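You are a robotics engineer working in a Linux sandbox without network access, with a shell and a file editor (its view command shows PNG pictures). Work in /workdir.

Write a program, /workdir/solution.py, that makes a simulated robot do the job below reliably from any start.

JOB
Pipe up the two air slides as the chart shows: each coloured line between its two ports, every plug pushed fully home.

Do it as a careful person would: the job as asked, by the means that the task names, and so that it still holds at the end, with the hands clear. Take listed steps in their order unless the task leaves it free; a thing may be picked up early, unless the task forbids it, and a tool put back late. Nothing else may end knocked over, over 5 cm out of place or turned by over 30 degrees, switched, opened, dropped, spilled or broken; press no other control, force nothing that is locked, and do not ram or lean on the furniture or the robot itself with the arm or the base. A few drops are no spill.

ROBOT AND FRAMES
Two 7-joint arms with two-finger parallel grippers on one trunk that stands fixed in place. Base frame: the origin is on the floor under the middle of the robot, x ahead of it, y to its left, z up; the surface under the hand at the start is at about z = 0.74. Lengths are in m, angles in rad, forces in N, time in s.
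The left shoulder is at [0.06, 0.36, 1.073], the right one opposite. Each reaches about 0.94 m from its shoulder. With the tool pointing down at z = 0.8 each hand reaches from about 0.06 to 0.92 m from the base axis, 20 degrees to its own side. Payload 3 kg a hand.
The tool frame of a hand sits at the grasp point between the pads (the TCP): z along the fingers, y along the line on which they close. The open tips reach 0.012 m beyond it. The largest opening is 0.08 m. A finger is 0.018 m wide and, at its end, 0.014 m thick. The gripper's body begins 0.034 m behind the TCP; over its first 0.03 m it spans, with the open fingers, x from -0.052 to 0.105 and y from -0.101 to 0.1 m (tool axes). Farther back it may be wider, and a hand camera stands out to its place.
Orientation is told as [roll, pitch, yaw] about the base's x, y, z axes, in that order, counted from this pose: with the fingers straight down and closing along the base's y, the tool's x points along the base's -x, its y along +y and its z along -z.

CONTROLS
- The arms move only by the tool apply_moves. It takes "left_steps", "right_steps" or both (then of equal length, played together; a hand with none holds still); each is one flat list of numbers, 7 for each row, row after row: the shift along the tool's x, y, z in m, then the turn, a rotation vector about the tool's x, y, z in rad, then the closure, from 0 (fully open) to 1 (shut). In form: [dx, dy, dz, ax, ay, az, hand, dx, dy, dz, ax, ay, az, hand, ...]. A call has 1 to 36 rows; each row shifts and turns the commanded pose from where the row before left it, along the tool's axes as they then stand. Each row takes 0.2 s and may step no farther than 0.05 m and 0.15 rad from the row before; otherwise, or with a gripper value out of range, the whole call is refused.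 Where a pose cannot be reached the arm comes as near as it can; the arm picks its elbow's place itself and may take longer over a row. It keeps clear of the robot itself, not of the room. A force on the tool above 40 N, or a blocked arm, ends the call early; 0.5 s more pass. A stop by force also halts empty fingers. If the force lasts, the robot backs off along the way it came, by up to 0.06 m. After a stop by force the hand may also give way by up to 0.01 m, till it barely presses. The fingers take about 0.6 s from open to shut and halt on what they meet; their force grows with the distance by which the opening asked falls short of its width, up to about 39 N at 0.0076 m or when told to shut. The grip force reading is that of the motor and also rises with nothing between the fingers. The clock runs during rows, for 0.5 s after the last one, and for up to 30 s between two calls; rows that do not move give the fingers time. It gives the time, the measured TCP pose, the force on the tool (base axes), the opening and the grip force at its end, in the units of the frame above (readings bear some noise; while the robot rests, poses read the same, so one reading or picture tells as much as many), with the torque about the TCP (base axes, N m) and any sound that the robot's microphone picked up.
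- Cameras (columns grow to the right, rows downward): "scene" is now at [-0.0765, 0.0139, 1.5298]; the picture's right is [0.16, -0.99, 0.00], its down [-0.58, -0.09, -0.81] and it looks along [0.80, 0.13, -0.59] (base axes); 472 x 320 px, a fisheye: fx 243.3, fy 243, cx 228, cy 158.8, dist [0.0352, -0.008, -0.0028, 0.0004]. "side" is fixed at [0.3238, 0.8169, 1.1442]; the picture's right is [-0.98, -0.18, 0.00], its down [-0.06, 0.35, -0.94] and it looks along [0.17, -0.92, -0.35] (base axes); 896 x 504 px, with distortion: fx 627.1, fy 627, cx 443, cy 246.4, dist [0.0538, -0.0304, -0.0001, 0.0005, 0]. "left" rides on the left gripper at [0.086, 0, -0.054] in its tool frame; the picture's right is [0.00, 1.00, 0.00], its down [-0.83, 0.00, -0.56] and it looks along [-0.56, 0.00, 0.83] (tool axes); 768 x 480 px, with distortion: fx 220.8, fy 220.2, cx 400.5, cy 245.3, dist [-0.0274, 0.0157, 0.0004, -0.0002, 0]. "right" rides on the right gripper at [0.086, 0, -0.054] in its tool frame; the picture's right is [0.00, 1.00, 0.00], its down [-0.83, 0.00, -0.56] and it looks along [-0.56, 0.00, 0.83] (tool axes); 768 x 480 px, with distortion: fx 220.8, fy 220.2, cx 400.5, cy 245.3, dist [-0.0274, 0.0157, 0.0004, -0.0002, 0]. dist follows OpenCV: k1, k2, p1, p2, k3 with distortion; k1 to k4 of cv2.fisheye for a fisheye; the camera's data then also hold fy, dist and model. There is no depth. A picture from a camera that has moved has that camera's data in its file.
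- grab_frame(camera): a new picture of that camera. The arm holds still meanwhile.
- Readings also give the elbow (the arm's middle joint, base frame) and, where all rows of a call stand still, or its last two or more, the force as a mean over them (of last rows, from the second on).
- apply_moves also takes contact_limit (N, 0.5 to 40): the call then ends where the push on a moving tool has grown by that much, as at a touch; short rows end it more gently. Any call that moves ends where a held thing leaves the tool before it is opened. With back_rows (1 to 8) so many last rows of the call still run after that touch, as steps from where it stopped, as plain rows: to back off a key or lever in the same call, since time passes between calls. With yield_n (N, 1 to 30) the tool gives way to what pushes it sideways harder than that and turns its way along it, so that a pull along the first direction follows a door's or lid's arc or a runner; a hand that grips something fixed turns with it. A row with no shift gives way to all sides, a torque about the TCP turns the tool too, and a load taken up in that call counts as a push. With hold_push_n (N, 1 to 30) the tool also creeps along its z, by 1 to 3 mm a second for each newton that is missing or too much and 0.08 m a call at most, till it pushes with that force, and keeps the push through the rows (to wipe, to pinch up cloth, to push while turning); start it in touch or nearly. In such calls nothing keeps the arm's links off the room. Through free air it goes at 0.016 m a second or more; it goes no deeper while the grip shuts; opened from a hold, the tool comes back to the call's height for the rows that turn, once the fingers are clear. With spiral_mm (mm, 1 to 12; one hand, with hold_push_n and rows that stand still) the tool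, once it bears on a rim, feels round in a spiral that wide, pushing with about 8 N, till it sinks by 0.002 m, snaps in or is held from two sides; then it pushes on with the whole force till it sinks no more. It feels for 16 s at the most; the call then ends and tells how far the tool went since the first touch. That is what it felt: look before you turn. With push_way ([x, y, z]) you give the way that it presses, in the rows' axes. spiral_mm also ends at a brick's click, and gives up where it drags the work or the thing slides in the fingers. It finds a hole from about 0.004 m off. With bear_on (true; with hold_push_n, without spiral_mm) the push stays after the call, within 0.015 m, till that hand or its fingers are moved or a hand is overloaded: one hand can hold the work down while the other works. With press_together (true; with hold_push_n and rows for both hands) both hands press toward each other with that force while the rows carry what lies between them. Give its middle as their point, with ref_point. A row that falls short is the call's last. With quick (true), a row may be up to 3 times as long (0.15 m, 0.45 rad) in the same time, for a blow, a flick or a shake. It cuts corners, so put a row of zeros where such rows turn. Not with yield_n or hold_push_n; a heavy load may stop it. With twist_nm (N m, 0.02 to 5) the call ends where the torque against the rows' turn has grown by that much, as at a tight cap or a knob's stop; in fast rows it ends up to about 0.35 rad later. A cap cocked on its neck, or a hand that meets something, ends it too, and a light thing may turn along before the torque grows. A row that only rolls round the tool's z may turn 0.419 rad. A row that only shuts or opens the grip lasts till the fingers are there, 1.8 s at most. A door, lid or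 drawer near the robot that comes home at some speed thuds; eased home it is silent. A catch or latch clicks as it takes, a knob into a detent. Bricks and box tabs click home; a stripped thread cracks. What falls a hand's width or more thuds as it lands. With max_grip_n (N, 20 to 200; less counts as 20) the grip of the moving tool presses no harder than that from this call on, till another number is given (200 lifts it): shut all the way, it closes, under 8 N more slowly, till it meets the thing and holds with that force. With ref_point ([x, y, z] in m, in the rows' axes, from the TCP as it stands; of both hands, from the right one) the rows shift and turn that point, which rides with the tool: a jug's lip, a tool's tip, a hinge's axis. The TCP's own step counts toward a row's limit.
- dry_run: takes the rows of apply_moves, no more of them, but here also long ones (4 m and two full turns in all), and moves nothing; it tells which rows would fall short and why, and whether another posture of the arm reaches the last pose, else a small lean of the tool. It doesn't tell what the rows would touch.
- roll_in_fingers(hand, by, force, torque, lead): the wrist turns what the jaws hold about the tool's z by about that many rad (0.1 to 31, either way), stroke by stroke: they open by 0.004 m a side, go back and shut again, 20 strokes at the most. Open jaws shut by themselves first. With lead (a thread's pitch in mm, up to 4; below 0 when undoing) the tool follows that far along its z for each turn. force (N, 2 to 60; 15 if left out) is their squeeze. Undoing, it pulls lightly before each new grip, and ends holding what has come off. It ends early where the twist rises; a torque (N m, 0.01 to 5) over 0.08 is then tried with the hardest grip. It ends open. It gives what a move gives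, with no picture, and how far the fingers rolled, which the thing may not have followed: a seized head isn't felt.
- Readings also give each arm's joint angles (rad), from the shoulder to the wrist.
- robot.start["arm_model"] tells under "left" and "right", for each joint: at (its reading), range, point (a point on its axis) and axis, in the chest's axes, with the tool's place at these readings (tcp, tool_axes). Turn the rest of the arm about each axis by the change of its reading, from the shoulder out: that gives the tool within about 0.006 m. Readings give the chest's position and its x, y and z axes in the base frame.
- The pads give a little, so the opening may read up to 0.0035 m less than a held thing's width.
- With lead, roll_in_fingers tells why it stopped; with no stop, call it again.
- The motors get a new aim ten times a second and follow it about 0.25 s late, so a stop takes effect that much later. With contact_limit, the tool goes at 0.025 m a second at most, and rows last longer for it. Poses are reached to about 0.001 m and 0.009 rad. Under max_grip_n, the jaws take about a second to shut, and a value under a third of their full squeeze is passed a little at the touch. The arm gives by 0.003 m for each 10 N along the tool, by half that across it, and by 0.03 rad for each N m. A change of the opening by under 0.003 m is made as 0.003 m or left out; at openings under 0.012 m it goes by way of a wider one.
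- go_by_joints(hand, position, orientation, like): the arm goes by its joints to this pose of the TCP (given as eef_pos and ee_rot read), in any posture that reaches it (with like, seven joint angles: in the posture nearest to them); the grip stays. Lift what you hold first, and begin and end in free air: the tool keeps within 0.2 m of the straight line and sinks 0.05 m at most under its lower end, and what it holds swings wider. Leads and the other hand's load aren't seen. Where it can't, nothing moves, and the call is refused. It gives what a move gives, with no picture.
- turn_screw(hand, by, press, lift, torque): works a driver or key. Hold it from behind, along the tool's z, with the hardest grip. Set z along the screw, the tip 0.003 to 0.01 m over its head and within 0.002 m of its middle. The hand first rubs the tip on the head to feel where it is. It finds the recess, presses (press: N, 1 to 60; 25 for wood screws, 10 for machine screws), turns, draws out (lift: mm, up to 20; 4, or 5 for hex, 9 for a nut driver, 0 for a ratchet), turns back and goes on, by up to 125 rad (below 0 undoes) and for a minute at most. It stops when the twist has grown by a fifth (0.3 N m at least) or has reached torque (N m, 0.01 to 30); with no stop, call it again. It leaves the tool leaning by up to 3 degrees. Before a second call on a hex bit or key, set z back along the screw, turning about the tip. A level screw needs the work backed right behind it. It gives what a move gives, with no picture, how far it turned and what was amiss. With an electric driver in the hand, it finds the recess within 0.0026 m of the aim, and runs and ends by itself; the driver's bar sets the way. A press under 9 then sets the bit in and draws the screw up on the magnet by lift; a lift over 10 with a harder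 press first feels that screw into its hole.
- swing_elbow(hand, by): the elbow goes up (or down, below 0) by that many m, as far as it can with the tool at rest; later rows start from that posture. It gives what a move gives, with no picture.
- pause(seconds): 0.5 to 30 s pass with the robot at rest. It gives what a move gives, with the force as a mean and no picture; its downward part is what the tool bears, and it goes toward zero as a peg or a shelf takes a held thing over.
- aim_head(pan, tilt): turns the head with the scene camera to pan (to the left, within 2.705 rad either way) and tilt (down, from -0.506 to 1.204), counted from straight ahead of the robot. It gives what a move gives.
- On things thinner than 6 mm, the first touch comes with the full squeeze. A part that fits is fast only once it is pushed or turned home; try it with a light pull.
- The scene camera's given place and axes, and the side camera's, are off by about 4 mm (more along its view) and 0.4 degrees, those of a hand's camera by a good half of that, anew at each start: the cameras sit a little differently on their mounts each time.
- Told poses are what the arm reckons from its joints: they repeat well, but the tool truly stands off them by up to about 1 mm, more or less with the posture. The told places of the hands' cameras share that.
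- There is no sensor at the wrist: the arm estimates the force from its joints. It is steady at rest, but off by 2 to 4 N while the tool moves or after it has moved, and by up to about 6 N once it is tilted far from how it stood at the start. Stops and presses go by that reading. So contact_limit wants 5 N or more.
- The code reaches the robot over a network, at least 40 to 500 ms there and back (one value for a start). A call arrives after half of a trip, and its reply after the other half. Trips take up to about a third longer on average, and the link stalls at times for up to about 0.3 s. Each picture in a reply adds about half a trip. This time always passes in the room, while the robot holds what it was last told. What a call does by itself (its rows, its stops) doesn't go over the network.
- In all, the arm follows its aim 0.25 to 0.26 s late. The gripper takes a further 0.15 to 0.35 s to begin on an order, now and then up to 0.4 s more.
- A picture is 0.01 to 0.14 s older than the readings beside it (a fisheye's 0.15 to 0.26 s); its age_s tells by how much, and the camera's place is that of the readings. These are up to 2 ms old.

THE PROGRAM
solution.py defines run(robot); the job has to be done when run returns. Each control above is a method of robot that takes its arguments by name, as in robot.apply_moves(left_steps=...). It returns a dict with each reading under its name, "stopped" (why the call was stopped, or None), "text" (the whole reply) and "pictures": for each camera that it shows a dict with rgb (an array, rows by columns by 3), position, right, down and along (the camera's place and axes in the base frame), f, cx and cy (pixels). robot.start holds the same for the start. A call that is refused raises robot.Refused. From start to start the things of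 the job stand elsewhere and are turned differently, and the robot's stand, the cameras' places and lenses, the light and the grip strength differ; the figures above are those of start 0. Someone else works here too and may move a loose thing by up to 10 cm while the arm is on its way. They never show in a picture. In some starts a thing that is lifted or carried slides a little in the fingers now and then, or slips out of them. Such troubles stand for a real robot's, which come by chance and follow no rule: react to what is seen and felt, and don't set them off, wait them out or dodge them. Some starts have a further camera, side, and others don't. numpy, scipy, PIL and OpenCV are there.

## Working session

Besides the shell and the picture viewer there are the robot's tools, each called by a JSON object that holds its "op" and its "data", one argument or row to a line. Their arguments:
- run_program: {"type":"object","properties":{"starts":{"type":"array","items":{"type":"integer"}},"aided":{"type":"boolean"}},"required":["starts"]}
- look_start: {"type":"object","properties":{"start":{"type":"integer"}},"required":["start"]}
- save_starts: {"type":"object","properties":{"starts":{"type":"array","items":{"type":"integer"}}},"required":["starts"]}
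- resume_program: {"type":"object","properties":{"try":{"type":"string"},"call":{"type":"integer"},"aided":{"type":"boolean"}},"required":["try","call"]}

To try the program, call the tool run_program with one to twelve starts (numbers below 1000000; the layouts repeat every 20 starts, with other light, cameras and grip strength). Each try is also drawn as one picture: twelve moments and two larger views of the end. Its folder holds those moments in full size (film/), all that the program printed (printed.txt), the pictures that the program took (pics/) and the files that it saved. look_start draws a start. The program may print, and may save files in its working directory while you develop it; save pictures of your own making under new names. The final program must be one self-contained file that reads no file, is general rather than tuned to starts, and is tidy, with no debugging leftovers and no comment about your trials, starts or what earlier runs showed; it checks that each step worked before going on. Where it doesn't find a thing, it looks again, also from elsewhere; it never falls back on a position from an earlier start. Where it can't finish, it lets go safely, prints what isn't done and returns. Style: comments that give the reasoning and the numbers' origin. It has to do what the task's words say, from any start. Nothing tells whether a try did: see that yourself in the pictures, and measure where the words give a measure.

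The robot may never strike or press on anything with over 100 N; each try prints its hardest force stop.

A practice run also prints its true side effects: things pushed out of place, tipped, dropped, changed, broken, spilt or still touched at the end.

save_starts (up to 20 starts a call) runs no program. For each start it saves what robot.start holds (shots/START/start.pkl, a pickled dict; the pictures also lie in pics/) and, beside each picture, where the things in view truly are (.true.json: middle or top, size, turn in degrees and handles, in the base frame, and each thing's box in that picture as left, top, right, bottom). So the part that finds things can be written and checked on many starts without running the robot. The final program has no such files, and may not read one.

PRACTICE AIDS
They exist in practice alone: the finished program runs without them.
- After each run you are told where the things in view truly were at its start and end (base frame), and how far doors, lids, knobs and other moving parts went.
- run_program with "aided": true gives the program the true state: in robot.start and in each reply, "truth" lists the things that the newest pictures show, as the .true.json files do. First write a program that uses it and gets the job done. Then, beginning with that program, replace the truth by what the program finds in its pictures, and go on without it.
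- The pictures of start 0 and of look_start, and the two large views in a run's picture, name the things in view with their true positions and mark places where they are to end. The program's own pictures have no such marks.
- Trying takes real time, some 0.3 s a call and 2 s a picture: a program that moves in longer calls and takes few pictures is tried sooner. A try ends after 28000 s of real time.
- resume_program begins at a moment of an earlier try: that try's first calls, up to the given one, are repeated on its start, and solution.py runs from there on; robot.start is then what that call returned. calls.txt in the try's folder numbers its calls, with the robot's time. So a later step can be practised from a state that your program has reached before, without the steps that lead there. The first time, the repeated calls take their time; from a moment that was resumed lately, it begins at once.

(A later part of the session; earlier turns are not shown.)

View /workdir/dev/a.png

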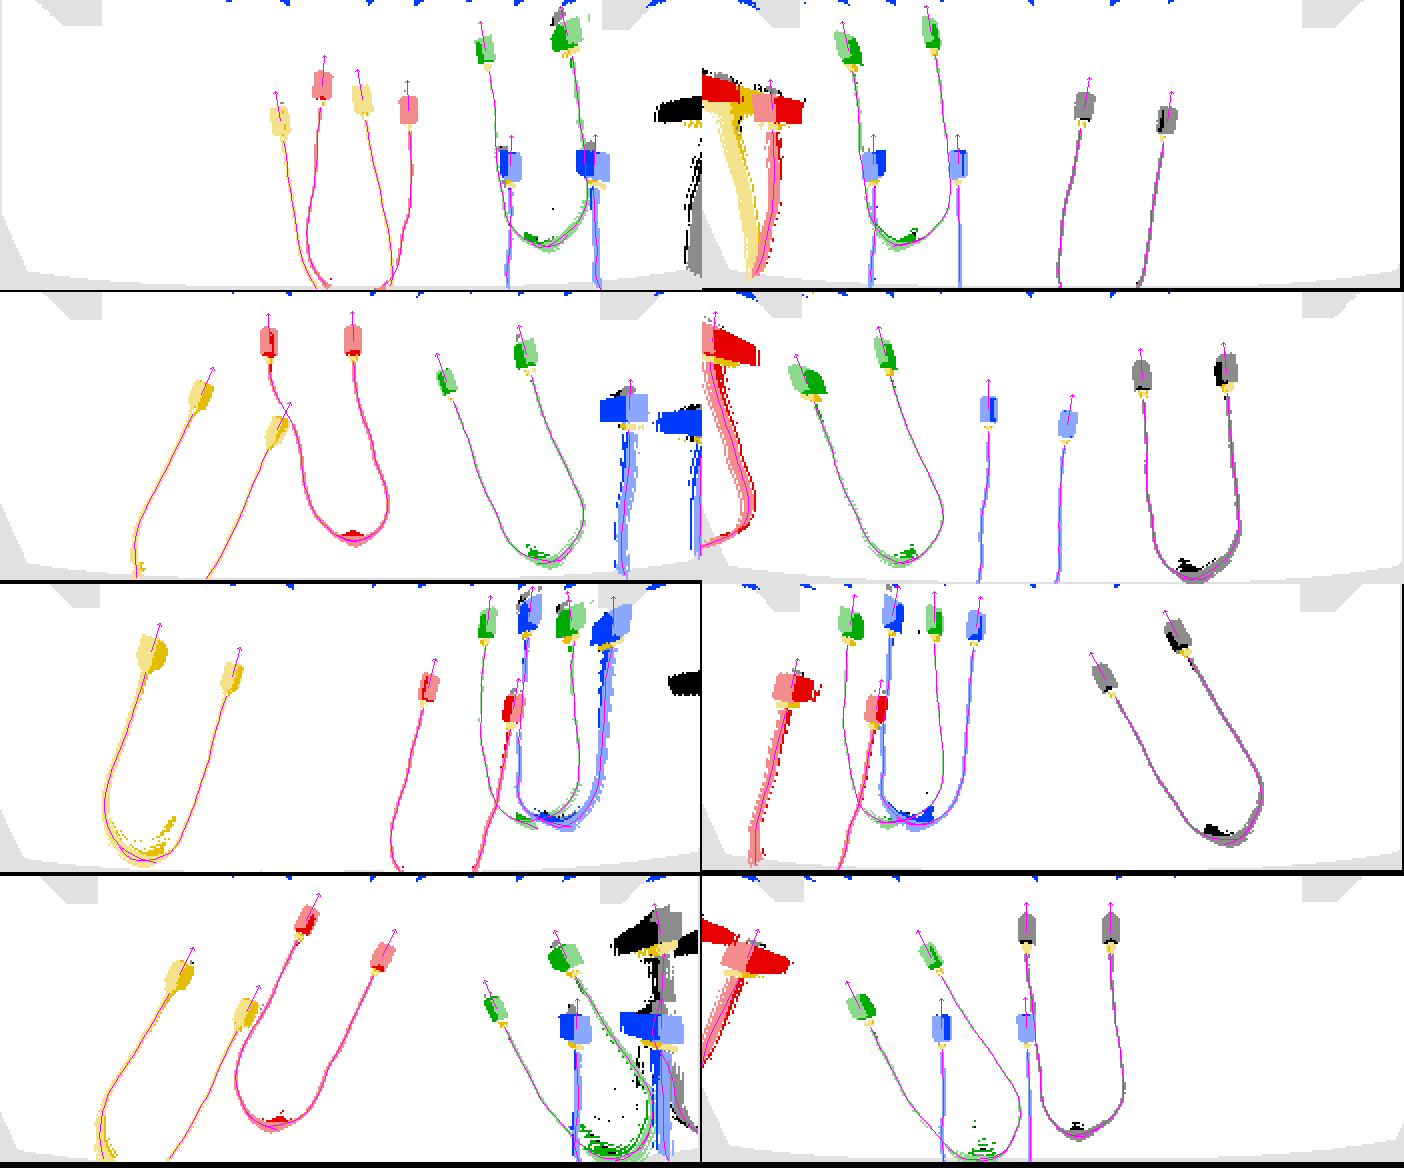

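```bash
cd /workdir/dev; ls -la . parts; cat build.sh; cat hook.py; cat parts/1_head.py parts/2_view.py parts/3_arm.py
```

```text
.:
total 26996
drwxr-xr-x 3 agent agent     4096 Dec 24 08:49 .
drwxr-xr-x 7 agent agent     4096 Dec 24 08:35 ..
-rw-r--r-- 1 agent agent   161022 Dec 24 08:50 a.png
-rw-r--r-- 1 agent agent   999156 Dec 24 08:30 b.png
-rw-r--r-- 1 agent agent     1587 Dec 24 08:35 base.py
-rw-r--r-- 1 agent agent      103 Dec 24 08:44 build.sh
-rw-r--r-- 1 agent agent 14383531 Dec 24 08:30 cal0.pkl
-rw-r--r-- 1 agent agent     1960 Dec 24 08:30 cam.py
-rw-r--r-- 1 agent agent      854 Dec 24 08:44 hook.py
-rw-r--r-- 1 agent agent     2960 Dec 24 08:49 off.py
drwxr-xr-x 2 agent agent     4096 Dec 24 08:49 parts
-rw-r--r-- 1 agent agent  3816432 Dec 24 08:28 scenes.png
-rw-r--r-- 1 agent agent    33538 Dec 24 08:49 sol.py
-rw-r--r-- 1 agent agent      665 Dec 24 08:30 t1.py
-rw-r--r-- 1 agent agent     1069 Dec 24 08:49 t10.py
-rw-r--r-- 1 agent agent     1471 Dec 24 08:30 t2.py
-rw-r--r-- 1 agent agent      816 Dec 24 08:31 t3.py
-rw-r--r-- 1 agent agent      276 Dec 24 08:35 t4.py
-rw-r--r-- 1 agent agent     1014 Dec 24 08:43 t5.py
-rw-r--r-- 1 agent agent     1451 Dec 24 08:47 t6.py
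-rw-r--r-- 1 agent agent     1373 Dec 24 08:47 t7.py
-rw-r--r-- 1 agent agent      883 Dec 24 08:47 t8.py
-rw-r--r-- 1 agent agent     1528 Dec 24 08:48 t9.py
-rw-r--r-- 1 agent agent  4120345 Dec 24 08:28 wr0.png
-rw-r--r-- 1 agent agent  4042427 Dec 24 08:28 wr1.png

parts:
total 52
drwxr-xr-x 2 agent agent  4096 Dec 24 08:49 .
drwxr-xr-x 3 agent agent  4096 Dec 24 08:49 ..
-rw-r--r-- 1 agent agent  3370 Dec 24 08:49 1_head.py
-rw-r--r-- 1 agent agent  4930 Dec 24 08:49 2_view.py
-rw-r--r-- 1 agent agent  3702 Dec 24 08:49 3_arm.py
-rw-r--r-- 1 agent agent  5875 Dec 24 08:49 4_rail.py
-rw-r--r-- 1 agent agent  3499 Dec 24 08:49 5_chart.py
-rw-r--r-- 1 agent agent 10841 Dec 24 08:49 6_plugs.py
-rw-r--r-- 1 agent agent  1321 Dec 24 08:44 9_run.py
cd /workdir/dev; cat parts/*.py > sol.py; cat sol.py hook.py > ../solution.py; python3 -c "import sol"


# ---- development logging ----
import pickle as _pk, time as _tm
_run = run
class _Log:
    def __init__(s, r):
        s._r = r; s.start = r.start; s.Refused = r.Refused
        s.log = [('start', {}, s._strip(r.start))]
    def _strip(s, rep):
        d = dict(rep); d['pictures'] = {c: {k: v for k, v in p.items() if k != 'rgb'} for c, p in rep.get('pictures', {}).items()}
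        return d
    def __getattr__(s, n):
        f = getattr(s._r, n)
        def g(**kw):
            rep = f(**kw); s.log.append((n, kw, s._strip(rep))); return rep
        return g
def run(robot):
    global note
    r = _Log(robot); np.set_printoptions(suppress=True, precision=4, linewidth=200)
    note = lambda *a: print(f'[{len(r.log)-1}]', *a)
    try: _run(r)
    finally:
        _pk.dump(r.log, open('log.pkl', 'wb')); print('cpu', round(_tm.process_time()))
"""Pipe up the two air slides as the chart shows.

The hand cameras find the row of ten ports, read the chart behind it and map the loose
lines.  The plugs are then taken one at a time, in an order that keeps the others
uncovered, measured in the fingers, pushed home and tried with a light pull.

Once the ports are found, all places are in the rail frame: its origin lies on the bench
under the middle of the row, level with the ports' mouths; x points into the ports, y to
the left and z up.  Units are m, rad and N.
"""
import itertools
from functools import cached_property

import cv2
import numpy as np
from scipy import ndimage
from scipy.optimize import least_squares
from scipy.spatial import cKDTree
from scipy.spatial.transform import Rotation

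# --- The parts, as measured in calibrated close-ups -----------------------------------
PORT_NAMES = ("slide A OPEN", "slide A SHUT", "valve 1", "valve 2", "valve 3", "valve 4",
              "valve P", "supply AIR", "slide B OPEN", "slide B SHUT")
PORT_HEIGHT = 0.0455
PORTS = np.array([(0.0, y, PORT_HEIGHT) for y in
                  (0.293, 0.237, 0.145, 0.095, 0.045, -0.005, -0.055, -0.145, -0.237, -0.293)])
COLLAR_INNER, COLLAR_OUTER = 0.0045, 0.0085      # radii of a port's blue ring
# A plug is a hexagonal body with a stem in front and a brass ferrule behind.  Its pose is
# that of the body's middle, with x toward the stem.
BODY_HALF, BODY_RADIUS, AXIS_HEIGHT = 0.0135, 0.00924, 0.008     # 16 mm across the flats
STEM_END, FERRULE_END = 0.0255, -0.0215
FERRULE_RADII = (0.0046, 0.0058)

# Hues (degrees) of the lines once the bench is balanced to grey; black goes by darkness.
HUES = {"yellow": 45.0, "red": 3.0, "green": 134.0, "blue": 223.0}
COLOURS = (*HUES, "black")

# --- The robot, from its description ---------------------------------------------------
BENCH_Z = 0.74                                   # rough; the ports tell it exactly
MAX_OPENING = 0.08
TOOL_DOWN = np.diag([-1.0, 1.0, -1.0])
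CAMERA_POSITION = np.array([0.086, 0.0, -0.054])                  # in the tool frame
CAMERA_AXES = np.array([(0, 1, 0), (-0.8268, 0, -0.5625), (-0.5625, 0, 0.8268)]).T
PAD_MIDDLE = (0.0056, 0.0041)    # of a dark finger pad: outward of its face, beyond the TCP
SIDES = {"left": 1.0, "right": -1.0}
# Leaning back this far keeps the gripper's body off the solenoids and the regulator's knob
# at a port, and still keeps the hand camera 2 cm above the bench when a plug is picked up.
LEAN = 0.42


class Failure(Exception):
    """A step that could not be done."""


def turn(axis, angle):
    return Rotation.from_euler(axis, angle).as_matrix()


def tool_axes(lean=0.0, yaw=0.0):
    """Fingers down, their tips swung forward by lean, the whole turned by yaw."""
    return turn("z", yaw) @ turn("y", -lean) @ TOOL_DOWN


def ramp(value, low, high):
    return np.clip((value - low) / (high - low), 0.0, 1.0)


def sample(image, pixels, outside=0.0):
    """Bilinear values of an image at an array of (column, row) places."""
    flat = np.clip(pixels, -1e4, 1e4).astype(np.float32).reshape(-1, 2)
    count = len(flat)
    flat = np.resize(flat, (count // 1024 + 1, 1024, 2))     # remap takes no long rows
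    values = cv2.remap(image, flat, None, cv2.INTER_LINEAR, borderValue=outside)
    return values.reshape(-1, *image.shape[2:])[:count].reshape(pixels.shape[:-1] + image.shape[2:])


# ======================================================================================
# Pictures
# ======================================================================================
class View:
    """One picture of a hand camera, placed by its arm's current calibration."""

    def __init__(self, arm, picture):
        self.arm = arm
        self.rgb = np.asarray(picture["rgb"])
        self.told_position = np.array(picture["position"], float)
        told = np.array([picture["right"], picture["down"], picture["along"]], float).T
        self.told_axes = Rotation.from_matrix(told).as_matrix()
        self.lens = np.array([[picture["f"], 0, picture["cx"]],
                              [0, picture.get("fy", picture["f"]), picture["cy"]], [0, 0, 1.0]])
        self.dist = np.array(picture.get("dist", np.zeros(5)), float)
        tool = self.told_axes @ CAMERA_AXES.T
        self.told_tool = self.told_position - tool @ CAMERA_POSITION, tool
        self.bias = arm.told_pose()[0] - self.told_tool[0]
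        self.opening = arm.opening
        self.place()

    def place(self):
        shift, twist = self.arm.mount[:3], self.arm.mount[3:]
        self.position, self.axes = self.arm.to_rail(
            self.told_position + self.arm.bias + self.told_axes @ shift,
            self.told_axes @ Rotation.from_rotvec(twist).as_matrix())
        self.tool = self.arm.to_rail(self.told_tool[0] + self.arm.bias, self.told_tool[1])

    def project(self, points):
        local = (np.asarray(points) - self.position) @ self.axes
        k1, k2, p1, p2, k3 = self.dist
        depth = np.maximum(local[..., 2], 1e-3)
        x, y = local[..., 0] / depth, local[..., 1] / depth
        r2 = np.minimum(x * x + y * y, 9.0)       # far outside the picture the lens model fails
        gain = 1 + r2 * (k1 + r2 * (k2 + r2 * k3))
        u = x * gain + 2 * p1 * x * y + p2 * (r2 + 2 * x * x)
        v = y * gain + p1 * (r2 + 2 * y * y) + 2 * p2 * x * y
        return np.stack([self.lens[0, 0] * u + self.lens[0, 2],
                         self.lens[1, 1] * v + self.lens[1, 2]], -1)

    def rays(self, pixels):
        flat = cv2.undistortPointsIter(np.asarray(pixels, float).reshape(-1, 1, 2), self.lens,
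                                       self.dist, None, None, (cv2.TERM_CRITERIA_COUNT, 30, 0))
        return np.c_[flat.reshape(-1, 2), np.ones(len(flat))] @ self.axes.T

    def at_height(self, pixels, height):
        """Where the pixels' rays come down to a height (very far off if they never do)."""
        rays = self.rays(pixels)
        return self.position + rays * (height - self.position[2]) / np.minimum(rays[:, 2:], -1e-3)

    @cached_property
    def unhidden(self):
        """1 where the picture shows the room, 0 where it shows the gripper itself."""
        position, axes = self.tool
        half = self.opening / 2
        parts = [list(itertools.product((-0.025, 0.025), (-0.12, 0.12), (-0.031, -0.08)))]
        for side in (-1, 1):                      # a finger thickens from 14 mm to 26 mm
            parts.append([(x, side * (half + y), z) for x in (-0.011, 0.011)
                          for y, z in ((-0.002, 0.014), (0.016, 0.014), (0.0, -0.04), (0.03, -0.04))])
        mask = np.ones(self.rgb.shape[:2], np.float32)
        for corners in parts:
            pixels = self.project(position + np.array(corners) @ axes.T)
            cv2.fillConvexPoly(mask, cv2.convexHull(pixels.astype(np.int32)), 0.0)
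        return mask

    @cached_property
    def balanced(self):
        """The picture with the bench under the camera taken as white."""
        rows, columns = np.mgrid[4:self.rgb.shape[0]:8, 4:self.rgb.shape[1]:8].reshape(2, -1)
        rays = self.rays(np.c_[columns, rows])
        steepness = -rays[:, 2] / np.linalg.norm(rays, axis=1)
        bench = steepness >= np.quantile(steepness, 0.75)
        white = np.median(self.rgb[rows[bench], columns[bench]], axis=0)
        return cv2.GaussianBlur((self.rgb / np.maximum(white, 1)).astype(np.float32), (0, 0), 0.6)

    @cached_property
    def tones(self):
        """The balanced picture with its shadows opened up, for finding edges."""
        return np.sqrt(self.balanced)

    @cached_property
    def maps(self):
        """For each colour, how much each pixel looks like it (0 to 1)."""
        hue, saturation, value = cv2.split(cv2.cvtColor(self.balanced, cv2.COLOR_RGB2HSV))
        vivid = ramp(saturation, 0.15, 0.5) * ramp(saturation * value, 0.04, 0.1)
        maps = {}
        for colour, middle in HUES.items():
            off = np.abs((hue - middle + 180) % 360 - 180)
            maps[colour] = vivid * ramp(off, 26.0, 16.0)
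        around = cv2.morphologyEx(value, cv2.MORPH_CLOSE, np.ones((61, 61), np.uint8))
        maps["black"] = ramp(value / (around + 1e-3), 0.75, 0.4) * (1 - vivid)
        return {name: (image * self.unhidden).astype(np.float32) for name, image in maps.items()}


# ======================================================================================
# Arms
# ======================================================================================
class Arm:
    """One arm, moved in the rail frame as its own camera sees it."""

    def __init__(self, robot, name):
        self.robot, self.name, self.side = robot, name, SIDES[name]
        self.rail = np.array([0.0, 0.0, BENCH_Z, 0.0])    # origin and yaw in the base frame
        self.mount = np.zeros(6)                          # the camera's shift and twist
        self.bias = np.zeros(3)                           # told tool less told camera places
        self.reply = robot.start
        # Rows count from the commanded pose, which the readings do not tell, so it is kept.
        self.aim = self.told_pose()
        self.closure = float(np.clip(1 - self.opening / MAX_OPENING, 0, 1))

    @property
    def opening(self):
        return self.reply[self.name + "_gripper_width"]

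    @property
    def force(self):
        return np.array(self.reply[self.name + "_ft_force"]) @ turn("z", self.rail[3])

    def told_pose(self):
        return (np.array(self.reply[self.name + "_eef_pos"], float),
                turn("xyz", self.reply[self.name + "_ee_rot"]) @ TOOL_DOWN)

    def pose(self):
        return self.to_rail(*self.told_pose())

    def to_rail(self, position, axes):
        back = turn("z", -self.rail[3])
        return back @ (position - self.rail[:3]), back @ axes

    def to_base(self, position, axes):
        forth = turn("z", self.rail[3])
        return self.rail[:3] + forth @ np.asarray(position, float), forth @ axes

    def _rows(self, poses, step):
        """Rows for straight legs through the poses, and the commanded pose after each."""
        position, axes = self.aim
        rows, aims = [], []
        for pose in poses:
            goal, goal_axes = self.to_base(*pose)
            shift, swing = goal - position, Rotation.from_matrix(axes.T @ goal_axes).as_rotvec()
            count = max(1, int(np.ceil(max(np.linalg.norm(shift) / step, np.linalg.norm(swing) / 0.14))))
            for _ in range(count):
                rows.append([*(axes.T @ shift / count), *(swing / count), self.closure])
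                position = position + shift / count
                axes = axes @ Rotation.from_rotvec(swing / count).as_matrix()
                aims.append((position, axes))
        return rows, aims

    def _steps(self, rows):
        return {self.name + "_steps": [float(number) for row in rows for number in row]}

    def move(self, *poses, step=0.045, opening=None, **options):
        """Go through (position, axes) poses; False if something stopped the tool."""
        if opening is not None:
            self.closure = 1 - opening / MAX_OPENING
        rows, aims = self._rows(poses, step)
        for first in range(0, len(rows), 36):
            self.reply = self.robot.apply_moves(**self._steps(rows[first:first + 36]), **options)
            if self.reply["stopped"]:
                self.aim = self.told_pose()
                return False
            self.aim = aims[first:first + 36][-1]
        return True

    def look(self):
        return View(self, self.robot.grab_frame(camera=self.name)["pictures"][self.name])

    def look_from(self, position, axes):
        # Still rows let the arm settle, since a picture is older than the pose told with it.
        self.move(*[(position, axes)] * 2, opening=MAX_OPENING)
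        return self.look()

    def look_down(self, x, y):
        """A picture from 0.21 m over (x, y); the finger tips then pass over all the blocks."""
        return self.look_from((x + 0.058, y, 0.135), tool_axes(-0.4))
```

```bash
cd /workdir/dev; cat parts/4_rail.py parts/5_chart.py
```

```text
# ======================================================================================
# The ports
# ======================================================================================
def find_rail(views):
    """Origin and yaw of the row of blue collars in the views' frame, or None."""
    spots = []
    for view in views:
        blue = cv2.morphologyEx((view.maps["blue"] > 0.4).astype(np.uint8), cv2.MORPH_CLOSE,
                                np.ones((3, 3), np.uint8))
        _, _, boxes, middles = cv2.connectedComponentsWithStats(blue)
        compact = (boxes[:, 4] >= 8) & (boxes[:, 2] < 50) & (boxes[:, 3] < 30)
        if compact.any():
            spots.extend(view.at_height(middles[compact], PORT_HEIGHT)[:, :2])
    if len(spots) < 7:
        return None
    spots = np.array(spots)
    tree = cKDTree(spots)
    best_score, best = 0.0, None
    for spot, port_y, yaw in itertools.product(spots, PORTS[:, 1], np.arange(-0.6, 0.6, 0.015)):
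        along = np.array([-np.sin(yaw), np.cos(yaw)])
        origin = spot - port_y * along
        misses = tree.query(origin + PORTS[:, 1:2] * along)[0]
        score = ramp(misses, 0.02, 0.005).sum()
        if score > best_score:
            best_score, best = score, (origin, yaw)
    # The row slid by one valve port still explains four or five collars, but no more.
    return best if best_score > 6.0 else None


def find_collar(view, port, reach):
    """The pixel of a free port's mouth, looked for within reach of where it should be."""
    cell = 0.0004
    half = int((COLLAR_OUTER + 0.002) / cell)
    radius = np.hypot(*np.mgrid[-half:half + 1, -half:half + 1]) * cell
    ring = ramp(radius, COLLAR_INNER - cell, COLLAR_INNER + cell) * ramp(
        radius, COLLAR_OUTER + cell, COLLAR_OUTER - cell)
    span = half + int(reach / cell)
    up, left = np.mgrid[-span:span + 1, -span:span + 1] * cell
    pixels = view.project(PORTS[port] + np.stack([0 * up, left, up], -1))
    patch = sample(np.maximum(view.balanced[..., 2] - view.balanced[..., 0], 0), pixels)
    match = cv2.matchTemplate(patch, ring.astype(np.float32), cv2.TM_CCOEFF_NORMED)
    row, column = np.unravel_index(np.argmax(match), match.shape)
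    window = np.s_[row:row + 2 * half + 1, column:column + 2 * half + 1]
    if match[row, column] < 0.55 or sample(view.unhidden, pixels[window]).min() < 0.5:
        return None
    # The ring's outline includes its side wall; only the bore's rim lies in the mouth's plane.
    middle = np.array([left[row + half, column + half], up[row + half, column + half]])
    level = np.median(patch[window][ring > 0.9])
    bore = ramp(patch, 0.85 * level, 0.15 * level - 1e-6)
    for _ in range(5):
        weight = bore * ramp(np.hypot(left - middle[0], up - middle[1]), 0.0068, 0.006) + 1e-9
        middle = np.array([(weight * left).sum(), (weight * up).sum()]) / weight.sum()
    if weight.sum() * cell ** 2 < 0.3 * np.pi * COLLAR_INNER ** 2:
        return None
    return view.project(PORTS[port] + (0.0, *middle))


def find_pads(views):
    """The open pads' middles as (point in the tool frame, pixel), from like views."""
    # The pads stay put in the pictures while dark things behind them do not.
    value = np.sort([view.balanced.max(axis=2) for view in views], axis=0)[-2]
    view, pads = views[0], []
    for side in (-1, 1):
        point = np.array([0.0, side * (view.opening / 2 + PAD_MIDDLE[0]), PAD_MIDDLE[1]])
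        column, row = view.project(view.tool[0] + view.tool[1] @ point).astype(int)
        window = value[row - 45:row + 45, column - 45:column + 45]
        dark, light = np.median(window[38:52, 38:52]), np.quantile(window, 0.65)
        blob = cv2.morphologyEx((window < dark + 0.35 * (light - dark)).astype(np.uint8),
                                cv2.MORPH_OPEN, cv2.getStructuringElement(cv2.MORPH_ELLIPSE, (11, 11)))
        _, labels, boxes, middles = cv2.connectedComponentsWithStats(blob)
        label = labels[45, 45]
        width, height = boxes[label, 2:4] / view.lens[0, 0]
        if abs(width - 0.197) < 0.03 and abs(height - 0.248) < 0.03:     # a pad's size as angles
            pads.append((point, middles[label] + (column - 45, row - 45)))
    return pads


def adjust(arm, views, reach, pads=()):
    """Fit the rail's pose and the camera's mount; gives the number of collars that agree.

    The pads tie the camera to the tool, the collars tie it to the rail.
    """
    arm.bias = np.median([view.bias for view in views], axis=0)
    seen = []
    for view in views:
        view.place()
        near = [port for port in range(len(PORTS))
                if abs(PORTS[port, 1] - view.position[1]) < 1.3 * abs(view.position[0])]
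        found = [(port, find_collar(view, port, reach)) for port in near]
        found = [(PORTS[port], pixel) for port, pixel in found if pixel is not None]
        if found:
            seen.append((view, *map(np.array, zip(*found))))
    if not seen:
        return 0
    first_guess = np.r_[arm.rail[:2], BENCH_Z, arm.rail[3], np.zeros(6)]
    # The mount's spread is the one stated for the hand cameras.
    spread = np.array([0.05, 0.05, 0.005, 0.1, 0.002, 0.002, 0.004, 0.004, 0.004, 0.004])

    def misfit(guess):
        arm.rail, arm.mount = guess[:4].copy(), guess[4:].copy()
        for view in views:
            view.place()
        errors = [(view.project(points) - pixels).ravel() / 0.5 for view, points, pixels in seen]
        position, axes = views[0].tool
        errors += [(views[0].project(position + axes @ point) - pixel) / 0.3 for point, pixel in pads]
        return np.concatenate([*errors, (guess - first_guess) / spread])

    fit = least_squares(misfit, np.r_[arm.rail, arm.mount], x_scale=0.001, loss="soft_l1", f_scale=2.0)
    errors = misfit(fit.x)[:-len(spread) - 2 * len(pads)].reshape(-1, 2)
    return int((np.linalg.norm(errors, axis=1) < 4).sum())


# ======================================================================================
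# The chart
# ======================================================================================
def read_chart(view):
    """The colour that the chart gives to each port from left to right, or None.

    The chart draws the ports as an evenly spaced row of dots in the order in which they
    stand, and each line as a U that hangs from two dots.
    """
    # Redraw the picture as a pinhole camera would see it, upright and aimed behind the rail.
    ahead = np.array([0.24, 0.0, 0.12]) - view.position
    ahead /= np.linalg.norm(ahead)
    right = np.cross(ahead, (0, 0, 1.0))
    right /= np.linalg.norm(right)
    rows, columns = np.mgrid[-200:200, -400:400] / 440.0
    rays = ahead + columns[..., None] * right + rows[..., None] * np.cross(ahead, right)
    over_blocks = view.position[2] - view.position[0] * rays[..., 2] / rays[..., 0] > 0.09
    pixels = view.project(view.position + rays)
    maps = {colour: sample(view.maps[colour], pixels) * over_blocks for colour in COLOURS}

    dots, legs = [], []
    for colour in HUES:
        _, labels, boxes, _ = cv2.connectedComponentsWithStats((maps[colour] > 0.4).astype(np.uint8))
        for label in 1 + np.argsort(-boxes[1:, 4])[:5]:
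            left, top, width, height, area = boxes[label]
            shape = labels[top:top + height, left:left + width] == label
            if area < 150 or shape[:height // 2, width // 2].any():
                continue                          # not a U that is open at the top
            for start, stop in ((0, width // 2), (width // 2, width)):
                points = np.argwhere(shape[:, start:stop])[:, ::-1] + (left + start, top)
                depth = points[:, 1] - points[:, 1].min()
                if depth.max() >= 36:
                    dots.append(points[depth < 16].mean(axis=0))
                    legs.append(points[(depth > 26) & (depth < 36)].mean(axis=0) - dots[-1])
            break
    if len(dots) != 2 * len(HUES):
        return None
    order = np.argsort([dot[0] for dot in dots])
    dots, legs = np.array(dots)[order], np.array(legs)[order]

    # Black is also the colour of the print, so its two places are found as the gaps that
    # make the row even (up to perspective) and that have a dark leg hanging from them.
    readings = []
    for taken in itertools.combinations(range(len(PORTS)), len(dots)):
        slots = np.array(taken, float)
        a, b, c = np.linalg.lstsq(np.c_[slots, np.ones_like(slots), -slots * dots[:, 0]],
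                                  dots[:, 0], rcond=None)[0]
        every = np.arange(len(PORTS))
        across = (a * every + b) / (c * every + 1)
        if np.abs(across[list(taken)] - dots[:, 0]).max() > 0.12 * np.median(np.diff(across)):
            continue
        row = np.c_[across, np.polyval(np.polyfit(*dots.T, 1), across)]
        slope, level = np.polyfit(dots[:, 0], legs, 1)
        down = across[:, None] * slope + level
        probes = row[:, None] + np.linspace(0, 1, 6)[:, None] * down[:, None]
        votes = np.array([sample(cv2.dilate(maps[colour], np.ones((3, 5))), probes).min(axis=1)
                          for colour in COLOURS])
        colours = [COLOURS[index] for index in votes.argmax(axis=0)]
        if votes.max(axis=0).min() > 0.4 and all(colours.count(colour) == 2 for colour in COLOURS):
            readings.append(colours)
    return readings[0] if len(readings) == 1 else None
```

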